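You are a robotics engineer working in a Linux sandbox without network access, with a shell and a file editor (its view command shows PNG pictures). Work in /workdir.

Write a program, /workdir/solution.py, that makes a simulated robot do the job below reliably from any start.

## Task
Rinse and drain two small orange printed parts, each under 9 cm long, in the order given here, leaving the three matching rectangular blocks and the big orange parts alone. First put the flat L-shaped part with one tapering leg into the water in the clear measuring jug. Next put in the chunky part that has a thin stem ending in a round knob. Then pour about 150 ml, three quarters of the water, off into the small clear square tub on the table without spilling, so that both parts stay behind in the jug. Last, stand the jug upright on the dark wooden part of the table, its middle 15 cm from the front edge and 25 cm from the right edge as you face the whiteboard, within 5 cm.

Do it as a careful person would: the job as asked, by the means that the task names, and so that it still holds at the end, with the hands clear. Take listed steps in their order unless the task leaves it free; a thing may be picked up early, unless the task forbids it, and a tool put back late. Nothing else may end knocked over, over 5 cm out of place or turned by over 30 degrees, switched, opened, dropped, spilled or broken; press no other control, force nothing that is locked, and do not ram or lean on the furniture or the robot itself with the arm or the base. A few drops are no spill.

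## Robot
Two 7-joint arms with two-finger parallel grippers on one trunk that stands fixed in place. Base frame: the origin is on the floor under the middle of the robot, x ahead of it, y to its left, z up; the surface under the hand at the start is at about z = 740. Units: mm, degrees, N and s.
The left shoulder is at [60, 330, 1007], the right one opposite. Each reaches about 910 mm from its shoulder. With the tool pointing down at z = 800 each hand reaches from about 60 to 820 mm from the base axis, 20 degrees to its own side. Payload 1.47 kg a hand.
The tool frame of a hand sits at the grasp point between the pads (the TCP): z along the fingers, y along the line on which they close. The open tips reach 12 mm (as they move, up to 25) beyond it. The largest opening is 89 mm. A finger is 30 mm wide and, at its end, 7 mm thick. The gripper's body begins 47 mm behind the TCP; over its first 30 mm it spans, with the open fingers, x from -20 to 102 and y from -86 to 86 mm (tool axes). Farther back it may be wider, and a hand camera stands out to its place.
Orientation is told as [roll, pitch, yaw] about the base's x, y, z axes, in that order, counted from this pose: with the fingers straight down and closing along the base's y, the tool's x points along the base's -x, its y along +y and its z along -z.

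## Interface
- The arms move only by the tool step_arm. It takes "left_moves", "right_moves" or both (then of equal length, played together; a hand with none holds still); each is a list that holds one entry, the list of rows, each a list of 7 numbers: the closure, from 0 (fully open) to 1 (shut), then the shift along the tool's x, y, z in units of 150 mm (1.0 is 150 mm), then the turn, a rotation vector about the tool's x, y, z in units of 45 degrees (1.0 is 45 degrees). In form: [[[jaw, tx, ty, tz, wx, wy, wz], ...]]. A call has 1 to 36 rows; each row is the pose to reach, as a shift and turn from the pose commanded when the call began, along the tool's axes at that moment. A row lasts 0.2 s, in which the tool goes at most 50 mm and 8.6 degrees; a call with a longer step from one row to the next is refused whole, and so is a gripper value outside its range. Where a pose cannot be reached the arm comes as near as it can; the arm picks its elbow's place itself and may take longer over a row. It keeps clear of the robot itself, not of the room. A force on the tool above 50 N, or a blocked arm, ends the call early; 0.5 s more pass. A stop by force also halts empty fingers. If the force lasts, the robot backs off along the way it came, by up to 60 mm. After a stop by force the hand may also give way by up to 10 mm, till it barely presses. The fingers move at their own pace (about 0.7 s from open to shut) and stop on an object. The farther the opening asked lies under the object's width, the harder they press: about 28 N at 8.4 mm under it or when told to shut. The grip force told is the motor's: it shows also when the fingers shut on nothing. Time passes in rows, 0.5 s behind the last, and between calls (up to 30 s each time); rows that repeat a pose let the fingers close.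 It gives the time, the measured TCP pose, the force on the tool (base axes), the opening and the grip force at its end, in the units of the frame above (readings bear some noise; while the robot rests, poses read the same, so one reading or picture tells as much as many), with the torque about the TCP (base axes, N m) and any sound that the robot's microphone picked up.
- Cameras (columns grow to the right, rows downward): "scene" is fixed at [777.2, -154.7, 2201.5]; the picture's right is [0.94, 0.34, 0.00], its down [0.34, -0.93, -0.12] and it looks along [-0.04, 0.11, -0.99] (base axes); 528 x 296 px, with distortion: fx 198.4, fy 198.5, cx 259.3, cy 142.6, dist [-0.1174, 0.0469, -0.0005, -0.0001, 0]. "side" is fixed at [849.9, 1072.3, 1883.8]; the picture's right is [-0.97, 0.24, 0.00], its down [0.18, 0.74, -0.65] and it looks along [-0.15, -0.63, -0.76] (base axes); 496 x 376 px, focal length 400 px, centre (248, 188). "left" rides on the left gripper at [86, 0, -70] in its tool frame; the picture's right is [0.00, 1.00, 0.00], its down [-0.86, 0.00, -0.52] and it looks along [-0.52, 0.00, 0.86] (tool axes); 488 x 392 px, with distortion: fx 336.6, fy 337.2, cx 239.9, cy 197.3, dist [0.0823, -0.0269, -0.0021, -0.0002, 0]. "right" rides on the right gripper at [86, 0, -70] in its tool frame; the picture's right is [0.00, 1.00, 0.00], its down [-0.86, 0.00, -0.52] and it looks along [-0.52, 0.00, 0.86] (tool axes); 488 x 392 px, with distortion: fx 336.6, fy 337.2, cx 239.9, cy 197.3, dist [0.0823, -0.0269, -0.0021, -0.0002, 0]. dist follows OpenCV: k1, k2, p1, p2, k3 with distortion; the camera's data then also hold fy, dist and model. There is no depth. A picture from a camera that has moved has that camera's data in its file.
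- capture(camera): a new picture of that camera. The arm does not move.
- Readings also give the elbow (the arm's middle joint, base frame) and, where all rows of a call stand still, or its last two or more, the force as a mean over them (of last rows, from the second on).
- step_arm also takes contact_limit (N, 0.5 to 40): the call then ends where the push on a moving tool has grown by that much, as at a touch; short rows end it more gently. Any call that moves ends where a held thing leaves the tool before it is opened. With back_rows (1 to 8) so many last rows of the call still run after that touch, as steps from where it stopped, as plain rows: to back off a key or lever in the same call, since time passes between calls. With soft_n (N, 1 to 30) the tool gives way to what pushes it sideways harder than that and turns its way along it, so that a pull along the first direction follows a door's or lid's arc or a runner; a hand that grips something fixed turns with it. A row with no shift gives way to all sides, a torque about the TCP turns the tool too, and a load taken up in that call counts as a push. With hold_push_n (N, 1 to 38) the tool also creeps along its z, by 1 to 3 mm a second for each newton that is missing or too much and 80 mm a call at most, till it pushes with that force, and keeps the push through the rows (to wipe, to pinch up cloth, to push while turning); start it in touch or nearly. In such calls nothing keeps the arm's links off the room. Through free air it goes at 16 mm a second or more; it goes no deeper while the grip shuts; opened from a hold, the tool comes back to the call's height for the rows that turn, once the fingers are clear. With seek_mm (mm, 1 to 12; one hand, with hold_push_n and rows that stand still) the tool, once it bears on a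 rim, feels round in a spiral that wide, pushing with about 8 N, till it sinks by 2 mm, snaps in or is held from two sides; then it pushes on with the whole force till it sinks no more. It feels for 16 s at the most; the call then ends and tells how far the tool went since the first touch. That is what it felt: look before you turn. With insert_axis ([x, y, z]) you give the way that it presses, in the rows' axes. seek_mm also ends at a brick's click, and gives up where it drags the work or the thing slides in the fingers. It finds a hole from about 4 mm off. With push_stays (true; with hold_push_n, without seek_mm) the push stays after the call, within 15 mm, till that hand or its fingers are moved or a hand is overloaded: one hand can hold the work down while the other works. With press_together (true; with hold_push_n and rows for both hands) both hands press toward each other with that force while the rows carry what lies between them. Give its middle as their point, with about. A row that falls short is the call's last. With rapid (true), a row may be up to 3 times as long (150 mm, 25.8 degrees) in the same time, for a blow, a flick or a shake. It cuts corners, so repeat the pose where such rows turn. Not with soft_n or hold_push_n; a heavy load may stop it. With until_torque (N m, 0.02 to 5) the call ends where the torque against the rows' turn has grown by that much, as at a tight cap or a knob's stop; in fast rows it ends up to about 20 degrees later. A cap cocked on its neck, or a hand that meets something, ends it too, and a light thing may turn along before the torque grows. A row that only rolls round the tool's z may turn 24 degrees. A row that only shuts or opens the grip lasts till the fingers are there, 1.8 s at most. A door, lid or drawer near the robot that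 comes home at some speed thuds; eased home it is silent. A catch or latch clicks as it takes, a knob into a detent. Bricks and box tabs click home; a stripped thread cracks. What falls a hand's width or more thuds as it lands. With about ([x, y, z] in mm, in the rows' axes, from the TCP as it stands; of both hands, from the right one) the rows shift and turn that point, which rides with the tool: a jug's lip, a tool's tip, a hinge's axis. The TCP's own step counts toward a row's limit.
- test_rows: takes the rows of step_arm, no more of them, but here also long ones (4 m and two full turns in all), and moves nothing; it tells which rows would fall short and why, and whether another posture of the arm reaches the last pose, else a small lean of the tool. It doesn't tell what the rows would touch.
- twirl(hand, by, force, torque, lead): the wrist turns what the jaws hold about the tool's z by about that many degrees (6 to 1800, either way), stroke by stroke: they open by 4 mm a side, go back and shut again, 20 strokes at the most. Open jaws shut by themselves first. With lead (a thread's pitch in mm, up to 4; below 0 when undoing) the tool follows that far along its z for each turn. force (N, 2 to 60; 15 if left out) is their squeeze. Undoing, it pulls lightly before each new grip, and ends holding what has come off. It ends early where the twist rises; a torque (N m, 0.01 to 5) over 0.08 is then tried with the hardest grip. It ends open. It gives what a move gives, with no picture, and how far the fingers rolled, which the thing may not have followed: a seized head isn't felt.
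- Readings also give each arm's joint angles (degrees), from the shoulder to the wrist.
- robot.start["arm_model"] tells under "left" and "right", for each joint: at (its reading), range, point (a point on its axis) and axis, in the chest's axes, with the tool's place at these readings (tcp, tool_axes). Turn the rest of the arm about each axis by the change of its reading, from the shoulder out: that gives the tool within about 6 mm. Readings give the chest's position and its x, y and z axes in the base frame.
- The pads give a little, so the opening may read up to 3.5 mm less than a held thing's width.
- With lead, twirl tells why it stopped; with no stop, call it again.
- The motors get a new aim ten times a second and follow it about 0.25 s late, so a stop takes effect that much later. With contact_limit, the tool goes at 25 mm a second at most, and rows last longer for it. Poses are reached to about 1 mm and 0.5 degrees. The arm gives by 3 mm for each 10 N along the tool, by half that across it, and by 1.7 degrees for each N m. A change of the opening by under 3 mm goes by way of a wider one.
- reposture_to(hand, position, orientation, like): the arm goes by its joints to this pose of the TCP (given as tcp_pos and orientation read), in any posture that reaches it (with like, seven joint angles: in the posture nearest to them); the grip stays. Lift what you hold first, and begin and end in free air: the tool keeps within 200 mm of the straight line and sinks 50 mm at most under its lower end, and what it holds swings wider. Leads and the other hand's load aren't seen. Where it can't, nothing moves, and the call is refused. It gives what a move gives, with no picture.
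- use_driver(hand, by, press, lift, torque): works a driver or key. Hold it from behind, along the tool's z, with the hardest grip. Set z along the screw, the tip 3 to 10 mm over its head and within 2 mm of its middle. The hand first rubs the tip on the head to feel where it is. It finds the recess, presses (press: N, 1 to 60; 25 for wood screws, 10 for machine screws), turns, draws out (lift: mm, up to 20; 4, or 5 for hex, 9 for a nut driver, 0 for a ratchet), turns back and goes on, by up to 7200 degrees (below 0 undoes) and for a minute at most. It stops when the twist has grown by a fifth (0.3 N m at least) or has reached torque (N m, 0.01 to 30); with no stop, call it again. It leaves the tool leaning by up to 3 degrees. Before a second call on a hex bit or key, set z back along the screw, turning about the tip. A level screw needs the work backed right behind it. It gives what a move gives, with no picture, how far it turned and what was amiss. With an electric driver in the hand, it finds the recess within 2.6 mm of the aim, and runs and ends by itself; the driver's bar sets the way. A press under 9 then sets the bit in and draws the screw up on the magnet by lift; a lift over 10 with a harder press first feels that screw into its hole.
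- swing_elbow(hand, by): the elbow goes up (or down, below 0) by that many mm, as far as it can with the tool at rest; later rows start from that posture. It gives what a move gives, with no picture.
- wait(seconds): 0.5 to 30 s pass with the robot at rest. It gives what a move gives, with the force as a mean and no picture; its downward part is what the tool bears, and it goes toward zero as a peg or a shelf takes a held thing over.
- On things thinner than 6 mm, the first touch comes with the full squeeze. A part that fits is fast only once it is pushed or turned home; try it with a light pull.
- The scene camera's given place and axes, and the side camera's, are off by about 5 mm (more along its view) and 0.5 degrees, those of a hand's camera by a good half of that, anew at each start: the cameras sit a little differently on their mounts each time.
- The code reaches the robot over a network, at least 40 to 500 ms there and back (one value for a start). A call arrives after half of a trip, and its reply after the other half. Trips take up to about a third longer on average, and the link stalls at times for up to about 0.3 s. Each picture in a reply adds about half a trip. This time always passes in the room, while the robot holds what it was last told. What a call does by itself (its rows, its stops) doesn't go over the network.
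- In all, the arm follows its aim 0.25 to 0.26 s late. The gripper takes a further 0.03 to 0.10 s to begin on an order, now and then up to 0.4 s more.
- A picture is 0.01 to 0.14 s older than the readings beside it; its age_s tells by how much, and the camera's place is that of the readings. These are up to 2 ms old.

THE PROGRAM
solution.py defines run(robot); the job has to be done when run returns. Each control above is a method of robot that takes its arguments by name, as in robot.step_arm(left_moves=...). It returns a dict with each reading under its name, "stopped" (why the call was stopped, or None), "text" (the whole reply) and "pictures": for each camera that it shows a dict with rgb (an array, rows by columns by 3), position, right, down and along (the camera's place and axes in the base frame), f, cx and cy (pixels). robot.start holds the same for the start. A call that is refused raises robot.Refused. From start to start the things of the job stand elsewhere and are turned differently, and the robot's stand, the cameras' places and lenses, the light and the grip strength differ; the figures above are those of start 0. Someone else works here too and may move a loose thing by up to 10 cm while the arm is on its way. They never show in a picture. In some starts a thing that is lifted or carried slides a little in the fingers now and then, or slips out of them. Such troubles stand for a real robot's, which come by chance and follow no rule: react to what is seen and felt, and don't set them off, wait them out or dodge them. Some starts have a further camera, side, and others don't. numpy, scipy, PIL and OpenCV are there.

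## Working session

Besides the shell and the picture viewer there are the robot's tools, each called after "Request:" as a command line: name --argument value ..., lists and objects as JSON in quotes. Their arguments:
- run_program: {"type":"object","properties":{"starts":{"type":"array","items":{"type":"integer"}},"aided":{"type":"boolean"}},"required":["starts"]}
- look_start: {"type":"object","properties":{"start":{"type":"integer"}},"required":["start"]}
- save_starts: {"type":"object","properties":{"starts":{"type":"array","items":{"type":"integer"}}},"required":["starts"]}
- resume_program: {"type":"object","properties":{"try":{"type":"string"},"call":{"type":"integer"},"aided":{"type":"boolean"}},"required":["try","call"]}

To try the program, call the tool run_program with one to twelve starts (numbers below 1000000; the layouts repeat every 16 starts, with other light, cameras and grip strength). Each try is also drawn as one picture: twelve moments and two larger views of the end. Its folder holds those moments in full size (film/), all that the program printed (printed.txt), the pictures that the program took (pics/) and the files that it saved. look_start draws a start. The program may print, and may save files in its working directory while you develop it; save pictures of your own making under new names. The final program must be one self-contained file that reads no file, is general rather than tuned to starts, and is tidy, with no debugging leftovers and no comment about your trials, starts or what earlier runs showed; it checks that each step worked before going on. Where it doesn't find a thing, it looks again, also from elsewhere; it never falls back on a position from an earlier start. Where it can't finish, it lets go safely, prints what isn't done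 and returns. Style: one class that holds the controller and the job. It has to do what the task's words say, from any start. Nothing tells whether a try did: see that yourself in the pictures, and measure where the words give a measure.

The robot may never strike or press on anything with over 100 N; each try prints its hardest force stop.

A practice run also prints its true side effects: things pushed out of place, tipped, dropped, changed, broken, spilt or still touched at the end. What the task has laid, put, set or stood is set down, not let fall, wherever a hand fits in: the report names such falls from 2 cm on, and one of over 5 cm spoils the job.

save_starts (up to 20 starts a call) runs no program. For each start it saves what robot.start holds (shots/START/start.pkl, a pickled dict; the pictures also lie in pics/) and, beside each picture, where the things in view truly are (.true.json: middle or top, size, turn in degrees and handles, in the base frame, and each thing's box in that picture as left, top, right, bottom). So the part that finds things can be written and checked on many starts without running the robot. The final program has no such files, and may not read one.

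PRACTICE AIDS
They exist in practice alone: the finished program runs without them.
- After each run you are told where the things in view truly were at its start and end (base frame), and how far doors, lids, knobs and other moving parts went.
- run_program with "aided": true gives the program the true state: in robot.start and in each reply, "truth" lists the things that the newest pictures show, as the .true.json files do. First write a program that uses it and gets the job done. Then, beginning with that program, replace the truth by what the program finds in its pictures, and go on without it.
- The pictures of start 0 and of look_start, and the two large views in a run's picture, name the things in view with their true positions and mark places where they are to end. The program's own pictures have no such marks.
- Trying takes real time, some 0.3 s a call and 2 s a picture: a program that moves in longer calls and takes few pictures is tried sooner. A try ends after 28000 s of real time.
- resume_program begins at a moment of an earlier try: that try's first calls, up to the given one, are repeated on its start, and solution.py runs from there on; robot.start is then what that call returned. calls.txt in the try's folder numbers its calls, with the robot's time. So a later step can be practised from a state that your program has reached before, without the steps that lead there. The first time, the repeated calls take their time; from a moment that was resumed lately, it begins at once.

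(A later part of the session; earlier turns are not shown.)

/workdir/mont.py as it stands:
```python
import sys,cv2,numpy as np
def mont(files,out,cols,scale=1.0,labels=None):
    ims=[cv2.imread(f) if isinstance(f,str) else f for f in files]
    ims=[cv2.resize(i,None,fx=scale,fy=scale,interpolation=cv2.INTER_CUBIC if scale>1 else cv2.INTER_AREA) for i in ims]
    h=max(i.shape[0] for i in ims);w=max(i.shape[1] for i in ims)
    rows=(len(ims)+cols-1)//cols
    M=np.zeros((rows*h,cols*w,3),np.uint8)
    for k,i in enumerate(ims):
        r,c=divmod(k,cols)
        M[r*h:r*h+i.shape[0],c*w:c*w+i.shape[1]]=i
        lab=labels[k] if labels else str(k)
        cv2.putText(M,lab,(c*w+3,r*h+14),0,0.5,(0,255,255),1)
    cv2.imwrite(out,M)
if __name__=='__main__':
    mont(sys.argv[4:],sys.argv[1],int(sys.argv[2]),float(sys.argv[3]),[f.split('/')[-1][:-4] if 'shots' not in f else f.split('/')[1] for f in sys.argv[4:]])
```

View /workdir/v/a.png

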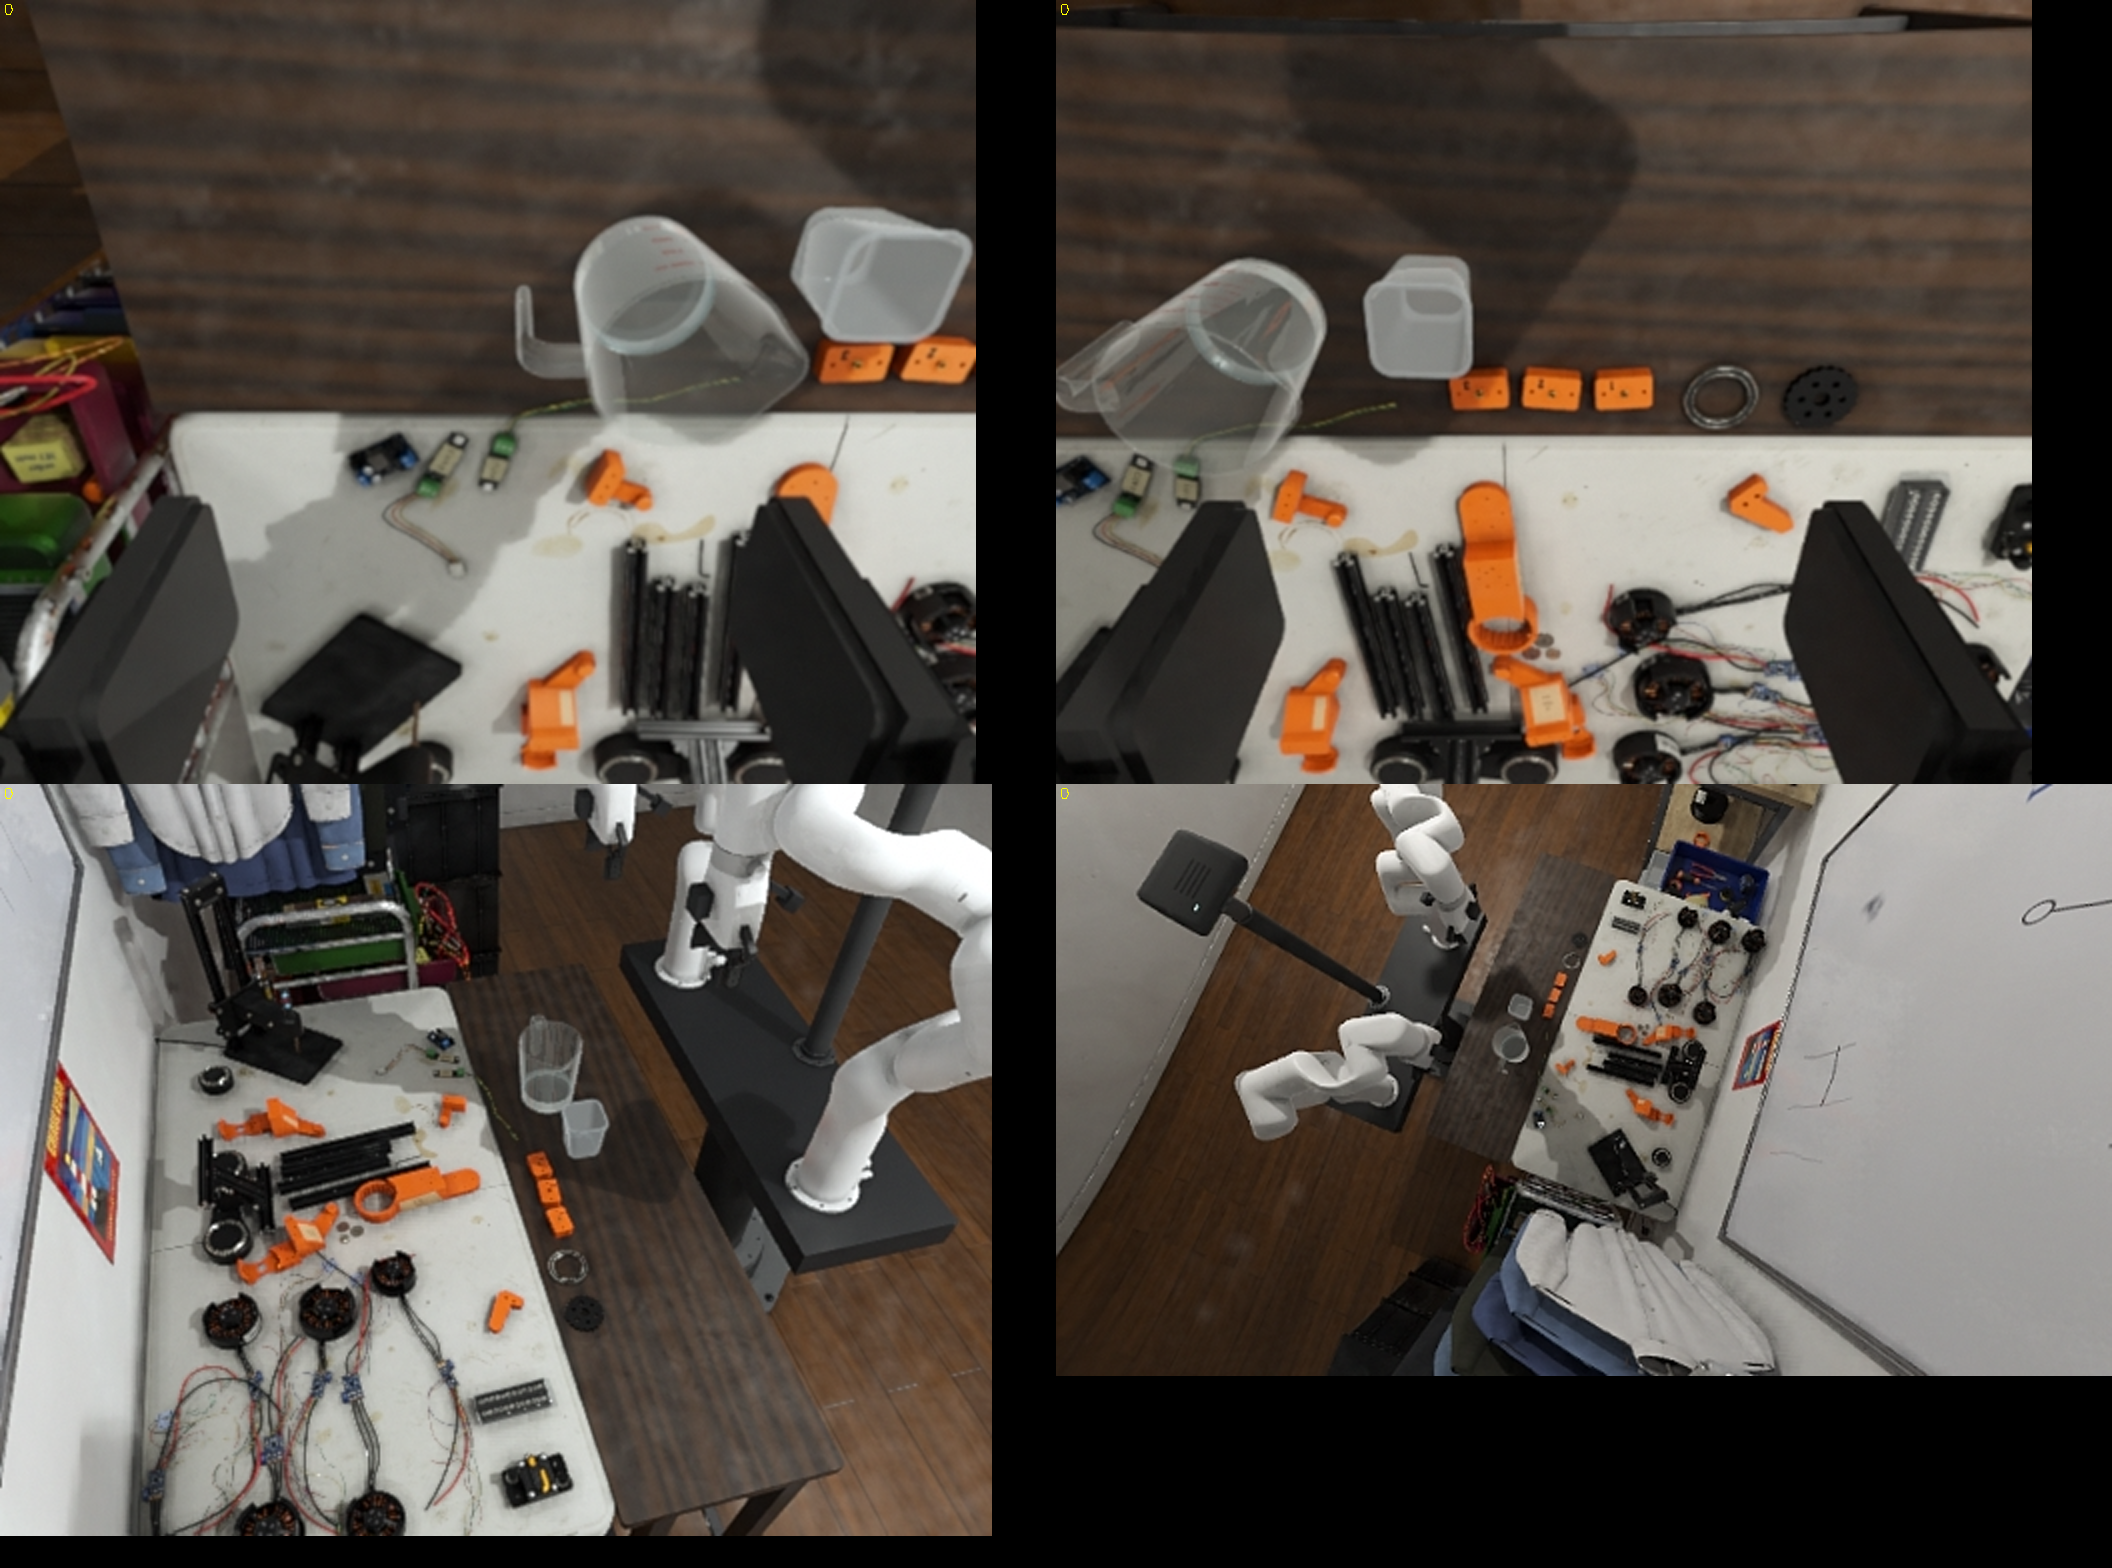

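View /workdir/v/b.png

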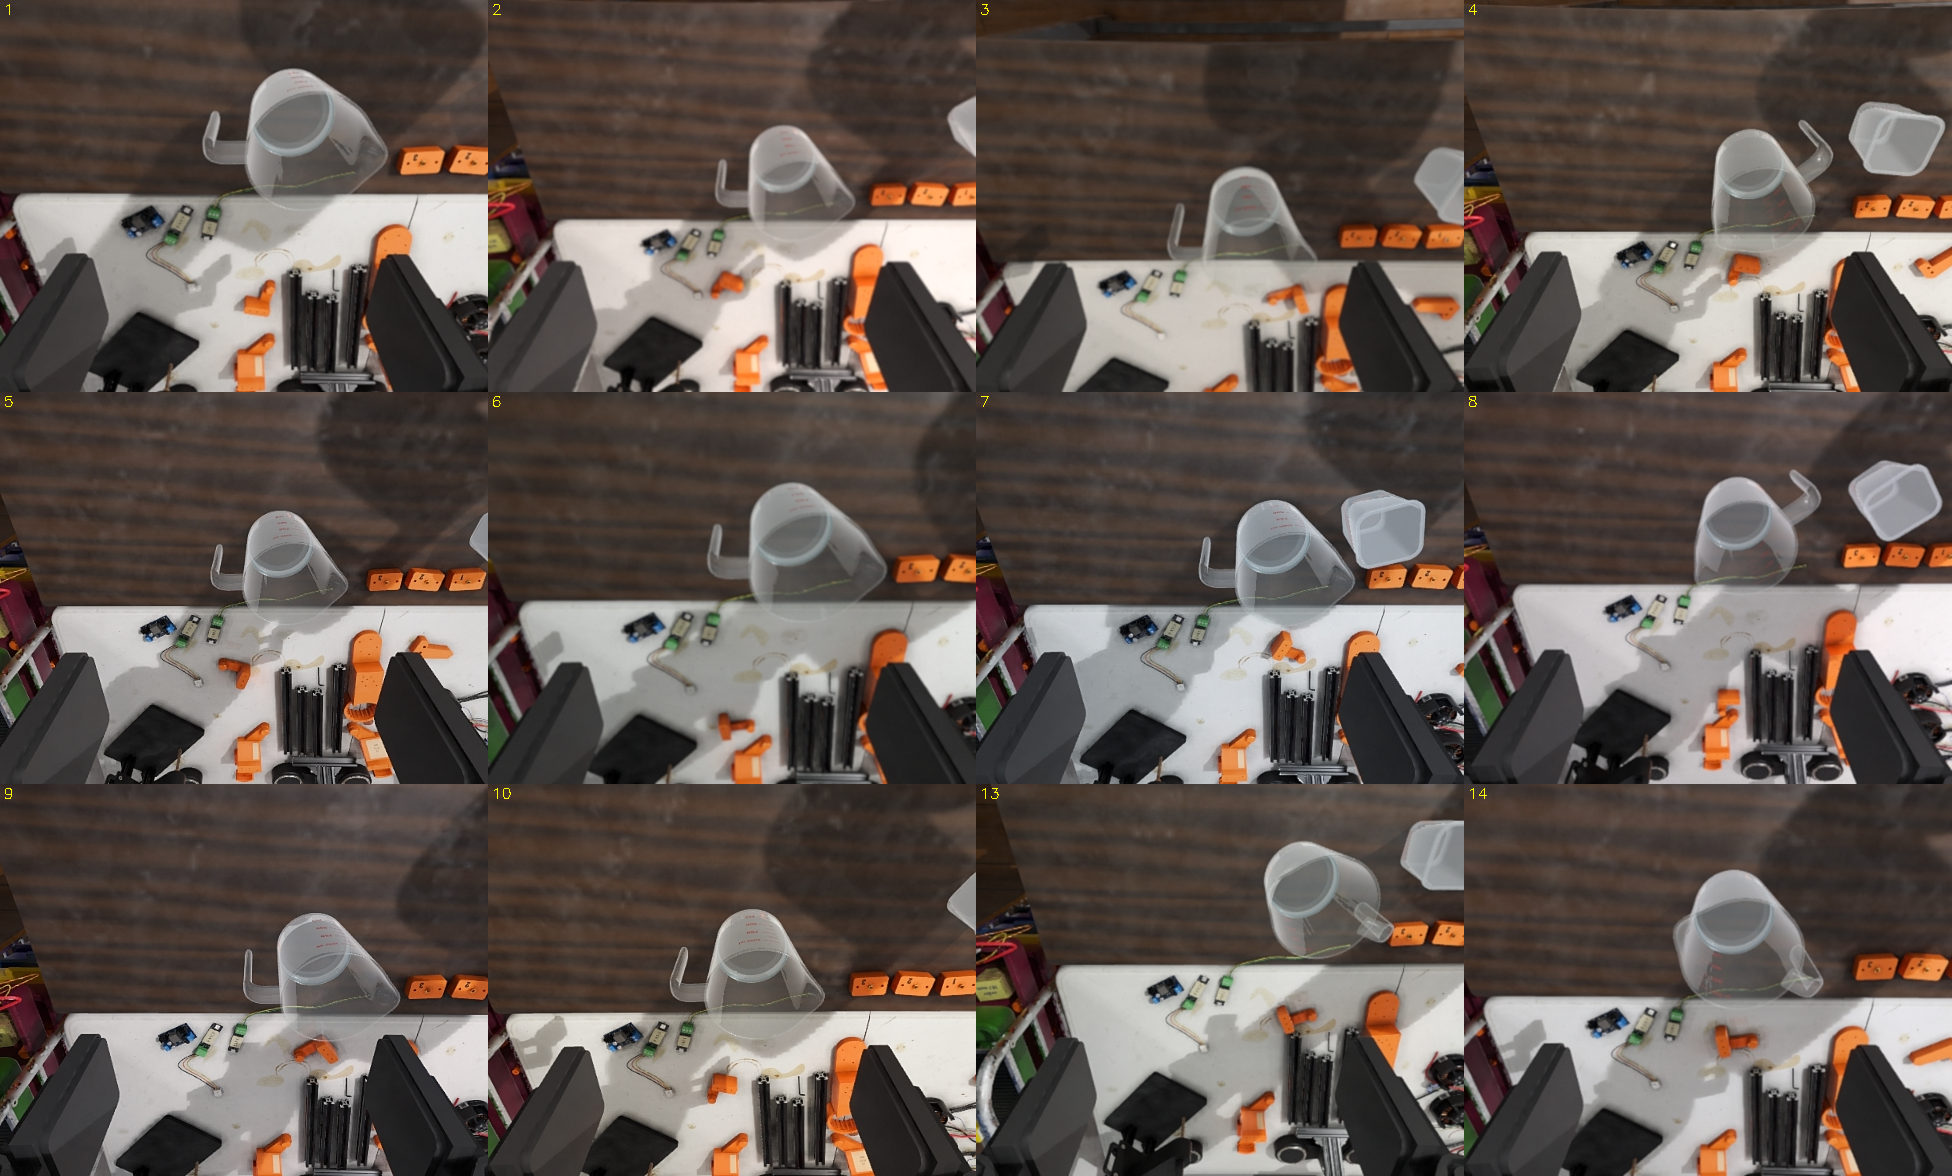

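```bash
cd /workdir; cat > base.py <<'E'
import numpy as np, cv2, pickle
from scipy.spatial.transform import Rotation as Rot
R0=np.diag([-1.,1.,-1.])
def unit(v):
    v=np.asarray(v,float); return v/np.linalg.norm(v)
def ori2R(o): return Rot.from_euler('xyz',o,degrees=True).as_matrix()@R0
def R2ori(R): return Rot.from_matrix(R@R0).as_euler('xyz',degrees=True)
def Rz(a): return Rot.from_euler('z',a,degrees=True).as_matrix()
def Ry(a): return Rot.from_euler('y',a,degrees=True).as_matrix()
def Rx(a): return Rot.from_euler('x',a,degrees=True).as_matrix()
CAM_P=np.array([86.,0,-70]); CAM_TILT=31.2
class Base:
    def __init__(s,robot):
        s.r=robot; s.last=robot.start; s.jaw={'left':0.,'right':0.}; s.shots=[]
    def pose(s,h): return np.array(s.last[h+'_tcp_pos'],float),ori2R(s.last[h+'_orientation'])
    def upd(s,rep):
        if 'left_tcp_pos' in rep: s.last=rep
        return rep
    def rows(s,h,poses,jaw=None):
        p0,Ra=s.pose(h)
        if jaw is not None: s.jaw[h]=jaw
        return [[float(s.jaw[h]),*map(float,Ra.T@(p-p0)/150),*map(float,Rot.from_matrix(Ra.T@R).as_rotvec(degrees=True)/45)] for p,R in poses]
    def line(s,a,b,step=40,turn=7):
        (p0,Ra),(p1,Rb)=a,b
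        w=Rot.from_matrix(Ra.T@Rb).as_rotvec(degrees=True)
        n=int(max(1,np.ceil(np.linalg.norm(p1-p0)/step),np.ceil(np.linalg.norm(w)/turn)))
        return [(p0+(p1-p0)*k/n,Ra@Rot.from_rotvec(w*k/n,degrees=True).as_matrix()) for k in range(1,n+1)]
    def follow(s,h,poses,jaw=None,**kw):
        for i in range(0,len(poses),36):
            rep=s.upd(s.r.step_arm(**{h+'_moves':[s.rows(h,poses[i:i+36],jaw)]},**kw))
            if rep['stopped']: print('STOP',rep['stopped']); break
        return rep
    def move(s,h,p,R=None,jaw=None,step=40,turn=7,**kw):
        cur=s.pose(h); R=cur[1] if R is None else R; p=np.array(p,float)
        rep=s.follow(h,s.line(cur,(p,R),step,turn),jaw,**kw)
        q,Q=s.pose(h); e=np.linalg.norm(q-p); a=np.degrees(Rot.from_matrix(Q.T@R).magnitude())
        if e>3 or a>2: print('short',h,np.round(p),np.round(e,1),np.round(a,1),s.last[h+'_joint angles'])
        return rep
    def grip(s,h,jaw):
        return s.follow(h,[s.pose(h)],jaw)
    def view_pose(s,target,dist,az,el):
        """camera looks at target along azimuth az, el degrees below the horizon"""
        R=Rz(az)@Ry(-(90-el-CAM_TILT))@R0
        along=Rz(az)@np.array([np.cos(np.radians(el)),0,-np.sin(np.radians(el))])
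        return np.array(target,float)-dist*along-R@CAM_P,R
    def snap(s,cam,tag=''):
        rep=s.upd(s.r.capture(camera=cam))
        pic=dict(rep['pictures'][cam]); pic['tag']=tag; pic['truth']=rep.get('truth'); pic['cam']=cam
        s.shots.append(pic); return pic
    def dump(s): pickle.dump(s.shots,open('shots.pkl','wb'))
    def truth(s,name):
        t=s.last.get('truth') or s.r.start['truth']
        if isinstance(t,dict): t=t['things']
        for x in list(t)+list(s.r.start['truth']):
            if name in x['name']: return x
E
cat > ex1.py <<'E'
def run(robot):
    b=Base(robot)
    print(robot.start['truth'])
    print([m for m in dir(robot) if not m.startswith('_')])
    jug=np.array(b.truth('jug')['centre']); tub=np.array(b.truth('tub')['centre'])
    A=np.array(b.truth('finger')['centre']); B=np.array(b.truth('pivot')['centre'])
    rep=b.move('left',[330,450,1150]); print(rep['text']); print(rep.keys(), rep['pictures'].keys())
    rep=robot.capture(camera='left'); print(rep['text']); print(rep.keys())
    def look(h,t,d,az,el,tag):
        p,R=b.view_pose(t,d,az,el); print(tag,np.round(p))
        b.move(h,p,R); b.snap(h,tag)
    look('right',jug,330,0,90,'jug top')
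    look('right',jug,330,0,60,'jug 60')
    look('right',jug,330,0,35,'jug 35')
    look('right',jug,330,45,35,'jug 35 az45')
    look('right',jug,330,90,35,'jug 35 az90')
    look('right',jug+[0,-70,30],270,90,60,'handle')
    b.move('right',[450,-150,1100],R0)
    look('right',B,230,0,90,'B top')
    look('right',B,220,0,59,'B 59')
    look('right',B,220,60,59,'B 59 az60')
    look('right',B,220,-60,59,'B 59 az-60')
    b.move('right',[450,-250,1150],R0)
    look('right',[400,-330,740],450,0,90,'corner')
    look('left',A,200,0,90,'A top')
    look('left',A,200,0,59,'A 59')
    look('left',A,200,-60,59,'A 59 az-60')
    b.move('left',[450,300,1100],R0)
    look('left',tub,270,0,90,'tub top')
    look('left',tub,300,-45,45,'tub 45')
    rep=robot.wait(seconds=5); print(rep['text'])
    b.dump()
E
cat base.py ex1.py > solution.py
```

```text
(no output)
```

Request:
run_program --starts '[0]' --aided true

```text
start 0: the program ran to its end; ended at 59 s after 38 calls; force stops 0; side effects: none; picture: runs/002_start0/film.png
truly, at the start (base frame, mm): printed gripper finger middle [684.0, 448.0, 747.0], turned -92.0 degrees; measuring jug middle [482.0, -25.0, 812.0], turned -90.0 degrees; printed pivot arm middle [679.0, 2.0, 753.0], turned -21.0 degrees; empty parts tub middle [457.0, 135.0, 782.0], turned -2.0 degrees; work table top [763.0, 190.0, 740.0], turned -90.0 degrees
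truly, at the end (base frame, mm): printed gripper finger middle [684.0, 448.0, 747.0], turned -92.0 degrees; measuring jug middle [482.0, -25.0, 812.0], turned -90.0 degrees; printed pivot arm middle [679.0, 2.0, 753.0], turned -21.0 degrees; empty parts tub middle [457.0, 135.0, 782.0], turned -2.0 degrees; work table top [763.0, 190.0, 740.0], turned -90.0 degrees; block two brass insert middle [550.0, 235.0, 757.0], slid to 0.0 (shut 0.0, open 4.0); block three brass insert middle [550.0, 170.0, 757.0], slid to 0.0 (shut 0.0, open 4.0); printed mount block middle [550.0, 235.0, 748.0], turned -95.0 degrees; printed mount block middle [550.0, 170.0, 748.0], turned -87.0 degrees; block one brass insert middle [550.0, 300.0, 757.0], slid to 0.0 (shut 0.0, open 4.0); printed mount block middle [550.0, 300.0, 748.0], turned -86.0 degrees; new ring bearing middle [562.0, 390.0, 743.0], turned -90.0 degrees; signal wire middle [596.0, -14.0, 741.0]; signal wire middle [594.0, -16.0, 741.0]; cycloid disc middle [562.0, 480.0, 744.0], turned -90.0 degrees; voltage converter board middle [657.0, -224.0, 748.0], turned 118.0 degrees
truly, parts that move: block two brass insert slides from 0 (shut) to 4 (open) mm: 0 at the start, 0 to 0 on the way, 0 at the end; block three brass insert slides from 0 (shut) to 4 (open) mm: 0 at the start, 0 to 0 on the way, 0 at the end; motor six rotor turns from 0 (shut) to 360 (open) degrees: 0 at the start, 0 to 0 on the way, 0 at the end; block one brass insert slides from 0 (shut) to 4 (open) mm: 0 at the start, 0 to 0 on the way, 0 at the end
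, 1007.1]
chest axes: [[1.0, 0.0, 0.0], [0.0, 1.0, 0.0001], [0.0, -0.0001, 1.0]]
dict_keys(['stopped', 'text', 'time', 'left_tcp_pos', 'left_orientation', 'left_force', 'left_moment', 'left_gripper_width', 'left_gripper_force', 'left_joint angles', 'left_elbow', 'right_tcp_pos', 'right_orientation', 'right_force', 'right_moment', 'right_gripper_width', 'right_gripper_force', 'right_joint angles', 'right_elbow', "left joints allow a turn about the tool's z of", 'chest position', 'chest axes', 'truth', 'pictures']) dict_keys([])
taken
dict_keys(['stopped', 'text', 'taken', 'truth', 'pictures'])
jug top [ 519.  -25. 1038.]
short right [ 519.  -25. 1038.] 5.4 0.8 [31.1, 55.2, -21.7, 22.7, 33.1, 130.9, -150.3]
jug 60 [ 402.  -25. 1026.]
jug 35 [319. -25. 972.]
jug 35 az45 [ 366. -141.  972.]
jug 35 az90 [ 482. -188.  972.]
short right [ 482. -188.  972.] 54.2 19.2 [126.6, -116.0, -48.6, 136.0, -82.5, 113.1, -175.3]
handle [ 482. -145. 1004.]
short right [ 482. -145. 1004.] 56.2 28.2 [132.5, -115.8, -45.4, 132.8, -83.4, 118.7, -175.3]
B top [716.   2. 879.]
short right [716.   2. 879.] 152.7 12.7 [25.6, 59.2, -10.8, 25.2, 16.2, 113.3, -157.5]
B 59 [651.   2. 871.]
B 59 az60 [665. -22. 871.]
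short right [665. -22. 871.] 8.0 12.4 [-3.7, 77.8, 89.0, 55.9, -79.7, 96.1, -175.0]
B 59 az-60 [665.  26. 871.]
corner [ 437. -330. 1086.]
A top [721. 448. 843.]
short left [721. 448. 843.] 102.3 6.5 [154.3, -73.6, -98.6, 29.6, -72.2, 124.7, -175.2]
A 59 [667. 448. 848.]
A 59 az-60 [675. 463. 848.]
short left [675. 463. 848.] 12.0 41.0 [122.6, -84.3, -82.9, 80.3, -85.5, 98.2, -175.4]
tub top [494. 135. 948.]
tub 45 [378. 214. 947.]
short left [378. 214. 947.] 3.0 0.7 [101.0, -92.1, -56.8, 149.1, -68.8, 95.5, -152.2]
time: 58.7
left_tcp_pos: [376.5, 212.7, 944.9]
left_orientation: [0.0, -14.3, -44.7]
left_force: [-0.4, -0.1, -1.2]
left_mean force: [-0.01, 0.02, -0.08]
left_moment: [0.0, -0.01, -0.04]
left_gripper_width: 88.9
left_gripper_force: 0.1
left_joint angles: [101.1, -92.0, -56.9, 148.9, -68.7, 95.5, -152.1]
left_elbow: [160.0, 611.3, 1023.6]
right_tcp_pos: [436.1, -330.1, 1085.1]
right_orientation: [0.1, 31.3, -0.3]
right_force: [-0.5, 0.2, -0.5]
right_mean force: [0.06, -0.01, -0.1]
right_moment: [0.0, -0.01, 0.0]
right_gripper_width: 88.9
right_gripper_force: 0.0
right_joint angles: [-52.9, 70.5, 118.2, 81.5, -41.7, 140.5, -121.2]
right_elbow: [257.4, -516.3, 1125.9]
chest position: [-0.0, 0.0, 1007.1]
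chest axes: [[1.0, 0.0, 0.0], [0.0, 1.0, 0.0], [0.0, 0.0, 1.0]]
```

```bash
cd /workdir; ls runs/002_start0 runs/002_start0/pics | head -40; head -c 2500 runs/002_start0/printed.txt | tail -c 1500; cat runs/002_start0/calls.txt | head; cat > show.py <<'E'
import sys,pickle,cv2
from mont import mont
S=pickle.load(open(sys.argv[1]+'/shots.pkl','rb'))
cols=int(sys.argv[2]); sc=float(sys.argv[3]); idx=[int(i) for i in sys.argv[4:]] or range(len(S))
mont([S[i]['rgb'][...,::-1].copy() for i in idx],'v/s.png',cols,sc,[f"{i} {S[i].get('tag','')}" for i in idx])
E
python3 show.py runs/002_start0 4 1
```

```text
runs/002_start0:
calls.txt
film
film.png
pics
printed.txt
shots.pkl
solution.py

runs/002_start0/pics:
000_left.json
000_left.png
000_right.json
000_right.png
000_scene.json
000_scene.png
000_side.json
000_side.png
002_left.json
002_left.png
004_right.json
004_right.png
007_right.json
007_right.png
009_right.json
009_right.png
011_right.json
011_right.png
014_right.json
014_right.png
016_right.json
016_right.png
020_right.json
020_right.png
022_right.json
022_right.png
025_right.json
025_right.png
027_right.json
027_right.png
_gripper_force: 0.1
left_joint angles: [60.3, -58.2, -38.0, 113.0, -34.7, 114.2, -158.1]
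left_elbow: [-24.2, 541.6, 1198.3]
right_tcp_pos: [366.9, -136.3, 1169.5]
right_orientation: [0.0, 0.0, 0.0]
right_force: [0.4, -0.4, 0.5]
right_moment: [-0.01, 0.0, -0.01]
right_gripper_width: 88.9
right_gripper_force: 0.1
right_joint angles: [60.7, -20.6, -21.2, 102.2, -7.4, 97.0, -140.1]
right_elbow: [49.8, -389.9, 1299.9]
left joints allow a turn about the tool's z of: [60.0, -360.0]
chest position: [-0.0, -0.1, 1007.1]
chest axes: [[1.0, 0.0, 0.0], [0.0, 1.0, 0.0001], [0.0, -0.0001, 1.0]]
dict_keys(['stopped', 'text', 'time', 'left_tcp_pos', 'left_orientation', 'left_force', 'left_moment', 'left_gripper_width', 'left_gripper_force', 'left_joint angles', 'left_elbow', 'right_tcp_pos', 'right_orientation', 'right_force', 'right_moment', 'right_gripper_width', 'right_gripper_force', 'right_joint angles', 'right_elbow', "left joints allow a turn about the tool's z of", 'chest position', 'chest axes', 'truth', 'pictures']) dict_keys([])
taken
dict_keys(['stopped', 'text', 'taken', 'truth', 'pictures'])
jug top [ 519.  -25. 1038.]
short right [ 519.  -25. 1038.] 5.4 0.8 [31.1, 55.2, -21.7, 22.7, 33.1, 130.9, -150.3]
jug 60 [ 402.  -25. 1026.]
jug 35 [319. -25. 972.]
jug 35 az45 [ 366. -141.  972.]
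jug 35 az90 [ 482. -188.  972.]
short right [ 482. -188.  972.] 54.2 19.2 [126.6, -116.0, -48.6, 136.0, -82.5, 113.1, -175.3]
handle [ 482. -145. 1004.]
short right [ 482. -145. 1004.] 56.2 28.2 1 1.9 s step_arm
2 2.1 s capture
3 4.3 s step_arm
4 4.5 s capture
5 6.7 s step_arm
6 6.8 s capture
7 8.5 s step_arm
8 8.7 s capture
9 11.0 s step_arm
10 11.2 s capture
```

View /workdir/v/s.png

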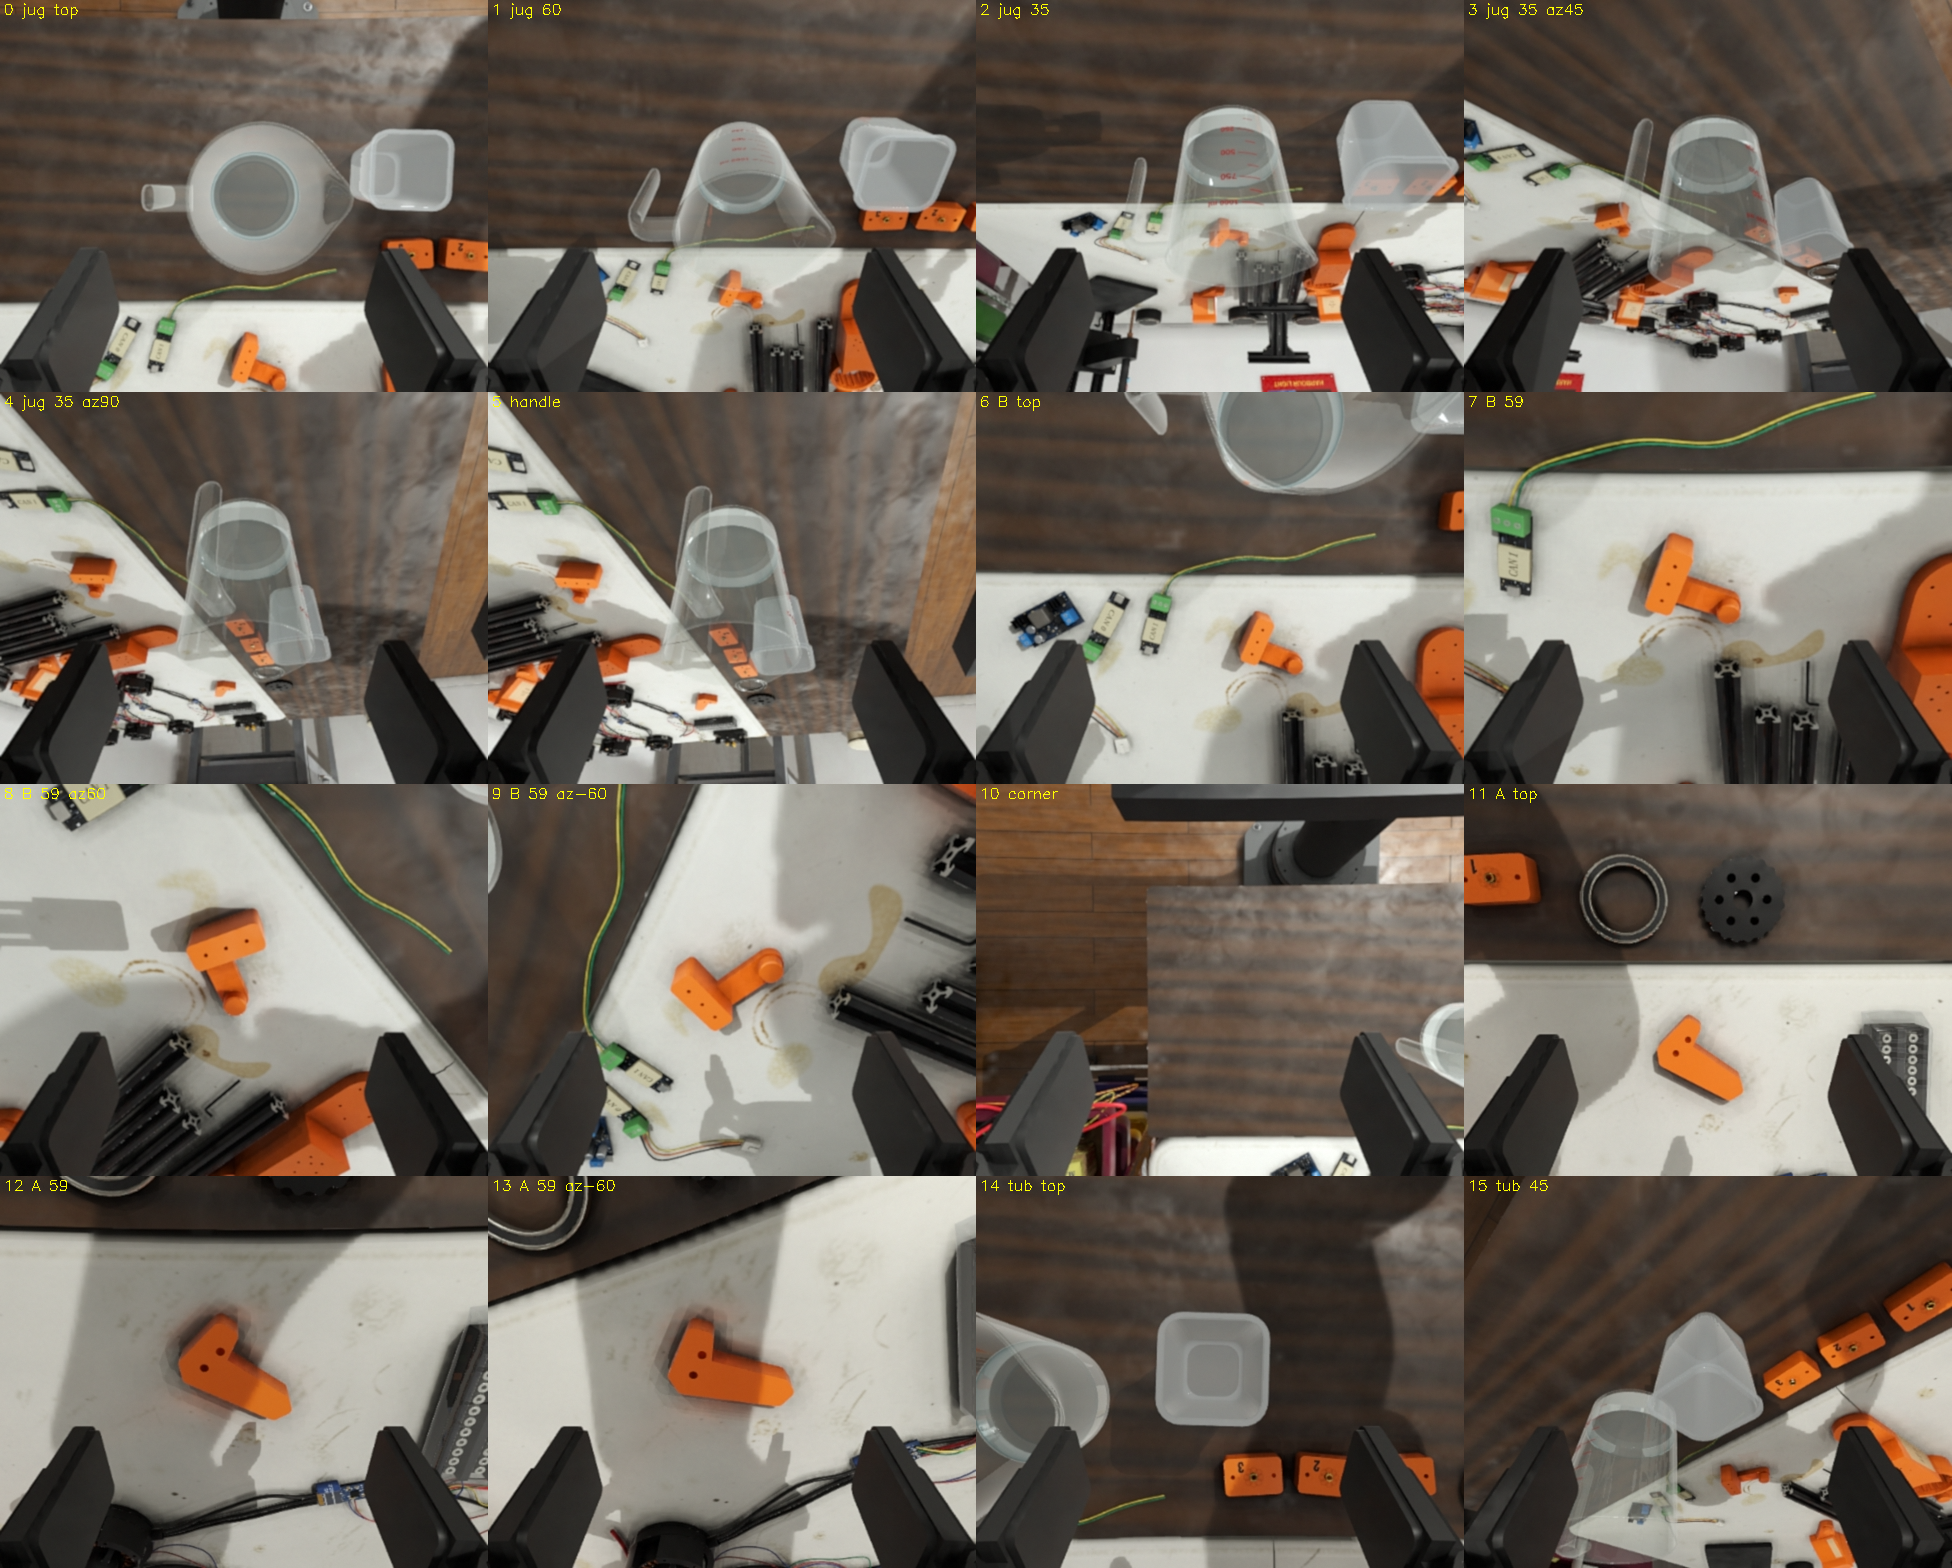

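```bash
cd /workdir; cat > kin.py <<'E'
class Arm:
    """Kinematics of one arm, for many postures at once."""
    def __init__(self, model, chest):
        self.at = np.array(model['at'], float)
        self.low, self.high = np.array(model['range'], float).T
        self.points = np.array(model['point'], float) + chest
        self.axes = np.array([unit(a) for a in model['axis']])
        self.tcp = np.array(model['tcp'], float) + chest
        self.tool = np.array(model['tool_axes'], float).T
        self.shoulder = self.points[0]

    def forward(self, q):
        n = len(q)
        R, t = np.tile(np.eye(3), (n, 1, 1)), np.zeros((n, 3))
        points, axes = np.empty((n, 7, 3)), np.empty((n, 7, 3))
        for j in range(7):
            a, c = self.axes[j], self.points[j]
            points[:, j], axes[:, j] = R @ c + t, R @ a
            K = np.cross(np.eye(3), a)
            d = np.radians(q[:, j] - self.at[j])[:, None, None]
            R = R @ (np.eye(3) + np.sin(d) * K + (1 - np.cos(d)) * (K @ K))
            t = points[:, j] - R @ c
        return R @ self.tcp + t, R @ self.tool, points, axes

    def solve(self, p, R, q, rounds=40, margin=6.0, centre=0.05):
        q = np.array(q, float)
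        mid, half = (self.low + self.high) / 2, (self.high - self.low) / 2
        for k in range(rounds + 1):
            tcp, tool, points, axes = self.forward(q)
            err = np.hstack([(p - tcp) / 250, Rot.from_matrix(R @ tool.transpose(0, 2, 1)).as_rotvec()])
            if k == rounds:
                break
            J = np.concatenate([np.cross(axes, tcp[:, None] - points) / 250, axes], 2)
            G = J @ np.linalg.inv(J.transpose(0, 2, 1) @ J + 2e-3 * np.eye(6))
            pull = -centre * ((q - mid) / half) ** 3 * (k < rounds - 6) * 4
            dq = np.einsum('nij,nj->ni', G, err - np.einsum('nij,ni->nj', J, pull)) + pull
            dq /= np.maximum(1, np.abs(dq).max(1, keepdims=True) / 0.35)
            q = np.clip(q + np.degrees(dq), self.low + margin, self.high - margin)
        return q, np.linalg.norm(err, axis=1) < 0.008
E
cat > t1.py <<'E'
exec(open('base.py').read()); exec(open('kin.py').read())
import time
st=pickle.load(open('shots/0/start.pkl','rb'))
A={h:Arm(st['arm_model'][h],np.array(st['chest position'])) for h in('left','right')}
np.set_printoptions(precision=1,suppress=True,linewidth=150)
for h,q in(('left',[101.1, -92.0, -56.9, 148.9, -68.7, 95.5, -152.1]),('right',[-52.9, 70.5, 118.2, 81.5, -41.7, 140.5, -121.2])):
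    p,R,P,_=A[h].forward(np.array([q])); print(p,R2ori(R[0]),P[0,3])
for h in A:
    p,R,P,ax=A[h].forward(np.zeros((1,7))); print(p,R,P,ax)
for h in A:
    p,R,P,ax=A[h].forward(np.array([[0,0,0,90,0,90,0.]])); print(p,R,P[0,[3,4,6]])
E
python3 t1.py
```

```text
[[376.4 212.5 944.8]] [ -0.1 -14.4 -44.7] [ 159.8  609.9 1025.5]
[[ 435.9 -330.3 1085.2]] [ 0.1 31.2 -0.3] [ 258.5 -515.8 1128.3]
[[ -41.   330.1 1889.3]] [[[-1. -0. -0.]
  [ 0. -1.  0.]
  [-0.  0.  1.]]] [[[  60.   330.  1007.1]
  [  60.   330.  1007.1]
  [  59.9  330.  1300.1]
  [ 112.5  330.  1300.1]
  [  35.   330.  1642.6]
  [  35.   330.  1642.6]
  [ -41.   330.1 1739.5]]] [[[ 0.  0. -1.]
  [ 0.  1.  0.]
  [ 0. -0. -1.]
  [ 0.  1.  0.]
  [ 0.  0. -1.]
  [ 0.  1. -0.]
  [ 0. -0. -1.]]]
[[ -40.8 -330.  1889.4]] [[[-1. -0.  0.]
  [ 0. -1. -0.]
  [ 0. -0.  1.]]] [[[  60.  -330.  1007.1]
  [  60.  -330.  1007.1]
  [  60.  -330.  1300.1]
  [ 112.5 -330.  1300.1]
  [  35.  -330.  1642.5]
  [  35.  -330.  1642.5]
  [ -40.9 -330.  1739.6]]] [[[ 0.  0.  1.]
  [ 0.  1.  0.]
  [ 0. -0.  1.]
  [ 0.  1.  0.]
  [-0. -0.  1.]
  [ 0.  1.  0.]
  [ 0. -0.  1.]]]
[[ 531.   330.  1130.9]] [[[ 1. -0.  0.]
  [-0. -1. -0.]
  [ 0.  0. -1.]]] [[ 112.5  330.  1300.1]
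 [ 455.   329.9 1377.6]
 [ 530.9  330.  1280.7]]
[[ 530.9 -330.  1130.8]] [[[ 1. -0. -0.]
  [-0. -1. -0.]
  [-0.  0. -1.]]] [[ 112.5 -330.  1300.1]
 [ 455.  -330.  1377.6]
 [ 531.  -330.  1280.6]]
```

```bash
cd /workdir; cat > base2.py <<'E'
N0=np.diag([1.,-1,-1])
def tool(az,lean=0,spin=0): return Rz(az)@Ry(-lean)@N0@Rz(spin)
class B2(Base):
    def __init__(s,robot):
        super().__init__(robot)
        s.arms={h:Arm(robot.start['arm_model'][h],np.array(robot.start['chest position'])) for h in('left','right')}
    def q(s,h): return np.array(s.last[h+'_joint angles'],float)
    def posture(s,h,p,R):
        a=s.arms[h]; rng=np.random.default_rng(0)
        d=np.array(p)-a.shoulder; az=np.degrees(np.arctan2(d[1],d[0]))*a.axes[0][2]
        seeds=np.array([az,20,0,90,0,70,0])+rng.uniform(-1,1,(40,7))*[40,30,40,30,120,60,160]
        seeds[0]=s.q(h)
        q,ok=a.solve(np.array(p,float),R,seeds)
        mid,half=(a.low+a.high)/2,(a.high-a.low)/2
        cost=(((q-mid)/half)**4).sum(1)+0.3*(q[:,2]/90)**2+0.1*(np.abs(q-s.q(h)).max(1)/90)+100*~ok
        i=cost.argmin()
        return q[i] if ok[i] else None
    def go(s,h,p,R):
        q=s.posture(h,p,R)
        if q is None: print('no posture',h,p); return None
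        t=s.last['time']
        try: rep=s.upd(s.r.reposture_to(hand=h,position=[float(x) for x in p],orientation=[float(x) for x in R2ori(R)],like=[float(x) for x in q]))
        except s.r.Refused as e: print('refused',e); return None
        print('go',h,np.round(p),np.round(q),s.q(h),'dt',round(rep['time']-t,1),rep['stopped'],np.round(s.pose(h)[0]-p,1))
        return rep
    def cam_pose(s,target,dist,R):
        return np.array(target,float)-dist*R@np.array([-0.518,0,0.855])-R@CAM_P,R
E
cat > ex2.py <<'E'
def run(robot):
    b=B2(robot)
    P=np.array([450,130,1000.])
    rep=b.go('left',P,tool(0)); print(rep['text'])
    p,R=b.cam_pose(P+[0,0,90],400,tool(90,121)); b.go('right',p,R)
    for yaw in(0,-90):
        b.move('left',P,tool(yaw))
        for jaw in(0,0.5,0.75,1):
            b.grip('left',jaw); b.snap('right',f'yaw{yaw} jaw{jaw} w{b.last["left_gripper_width"]}'); b.shots[-1]['other']=b.pose('left')
            if yaw==0: b.snap('left',f'own {jaw}')
    b.dump()
E
cat base.py kin.py base2.py ex2.py > solution.py
```

```text
(no output)
```

Request:
run_program --starts '[0]' --aided true

```text
start 0: the program ran to its end; ended at 22 s after 24 calls; force stops 0; side effects: none; picture: runs/003_start0/film.png
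truly, at the start (base frame, mm): printed gripper finger middle [684.0, 448.0, 747.0], turned -92.0 degrees; measuring jug middle [482.0, -25.0, 812.0], turned -90.0 degrees; printed pivot arm middle [679.0, 2.0, 753.0], turned -21.0 degrees; empty parts tub middle [457.0, 135.0, 782.0], turned -2.0 degrees; work table top [763.0, 190.0, 740.0], turned -90.0 degrees
truly, at the end (base frame, mm): printed gripper finger middle [684.0, 448.0, 747.0], turned -92.0 degrees; measuring jug middle [482.0, -25.0, 812.0], turned -90.0 degrees; printed pivot arm middle [679.0, 2.0, 753.0], turned -21.0 degrees; empty parts tub middle [457.0, 135.0, 782.0], turned -2.0 degrees; work table top [763.0, 190.0, 740.0], turned -90.0 degrees; printed mount block middle [550.0, 170.0, 748.0], turned -87.0 degrees; printed mount block middle [550.0, 235.0, 748.0], turned -95.0 degrees; printed mount block middle [550.0, 300.0, 748.0], turned -86.0 degrees; signal wire middle [596.0, -14.0, 741.0]; signal wire middle [594.0, -16.0, 741.0]; new ring bearing middle [562.0, 390.0, 743.0], turned -90.0 degrees; long printed link middle [776.0, 178.0, 759.0], turned -175.0 degrees; bus adapter board middle [661.0, -120.0, 746.0], turned 164.0 degrees; hex key middle [783.0, 94.0, 742.0], turned -90.0 degrees; cycloid disc middle [562.0, 480.0, 744.0], turned -90.0 degrees
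truly, parts that move: block two brass insert slides from 0 (shut) to 4 (open) mm: 0 at the start, 0 to 0 on the way, 0 at the end
go left [ 450.  130. 1000.] [ 28.  -7.  -1. 119.  -0.  68.  27.] [ 30.3  -7.3  -2.9 119.5  -0.5  67.7  27.7] dt 4.1 None [-0.3  0.3  0.1]
time: 4.1
left_tcp_pos: [449.7, 130.3, 1000.1]
left_orientation: [0.0, 0.2, -179.9]
left_force: [-0.4, 0.4, 0.2]
left_moment: [0.0, 0.0, 0.02]
left_gripper_width: 88.9
left_gripper_force: 0.1
left_joint angles: [30.3, -7.3, -2.9, 119.5, -0.5, 67.7, 27.7]
left_elbow: [73.8, 323.6, 1305.3]
right_tcp_pos: [366.9, -136.2, 1169.6]
right_orientation: [0.0, 0.0, 0.0]
right_force: [0.4, -0.3, 0.5]
right_moment: [-0.02, 0.0, -0.01]
right_gripper_width: 88.9
right_gripper_force: 0.1
right_joint angles: [60.7, -20.6, -21.2, 102.2, -7.4, 97.0, -140.1]
right_elbow: [49.9, -390.8, 1298.7]
chest position: [-0.0, 0.0, 1007.1]
chest axes: [[1.0, 0.0, 0.0], [0.0, 1.0, 0.0], [0.0, 0.0, 1.0]]
refused it found no way there; nothing moved
```

```bash
cd /workdir; cat > ex2.py <<'E'
def run(robot):
    b=B2(robot)
    P=np.array([560,-20,930.])
    rep=b.go('left',P,tool(-45,90))
    p,R=b.cam_pose(P+[-60,60,0],330,tool(45,31.2)); b.go('right',p,R)
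    for spin in(0,90):
        b.move('left',P,tool(-45,90,spin))
        for jaw in(0,0.5,0.75,1):
            b.grip('left',jaw); b.snap('right',f'spin{spin} jaw{jaw} w{b.last["left_gripper_width"]}'); b.shots[-1]['other']=b.pose('left')
            if spin==0: b.snap('left',f'own {jaw}')
    b.dump()
E
cat base.py kin.py base2.py ex2.py > solution.py
```

```text
(no output)
```

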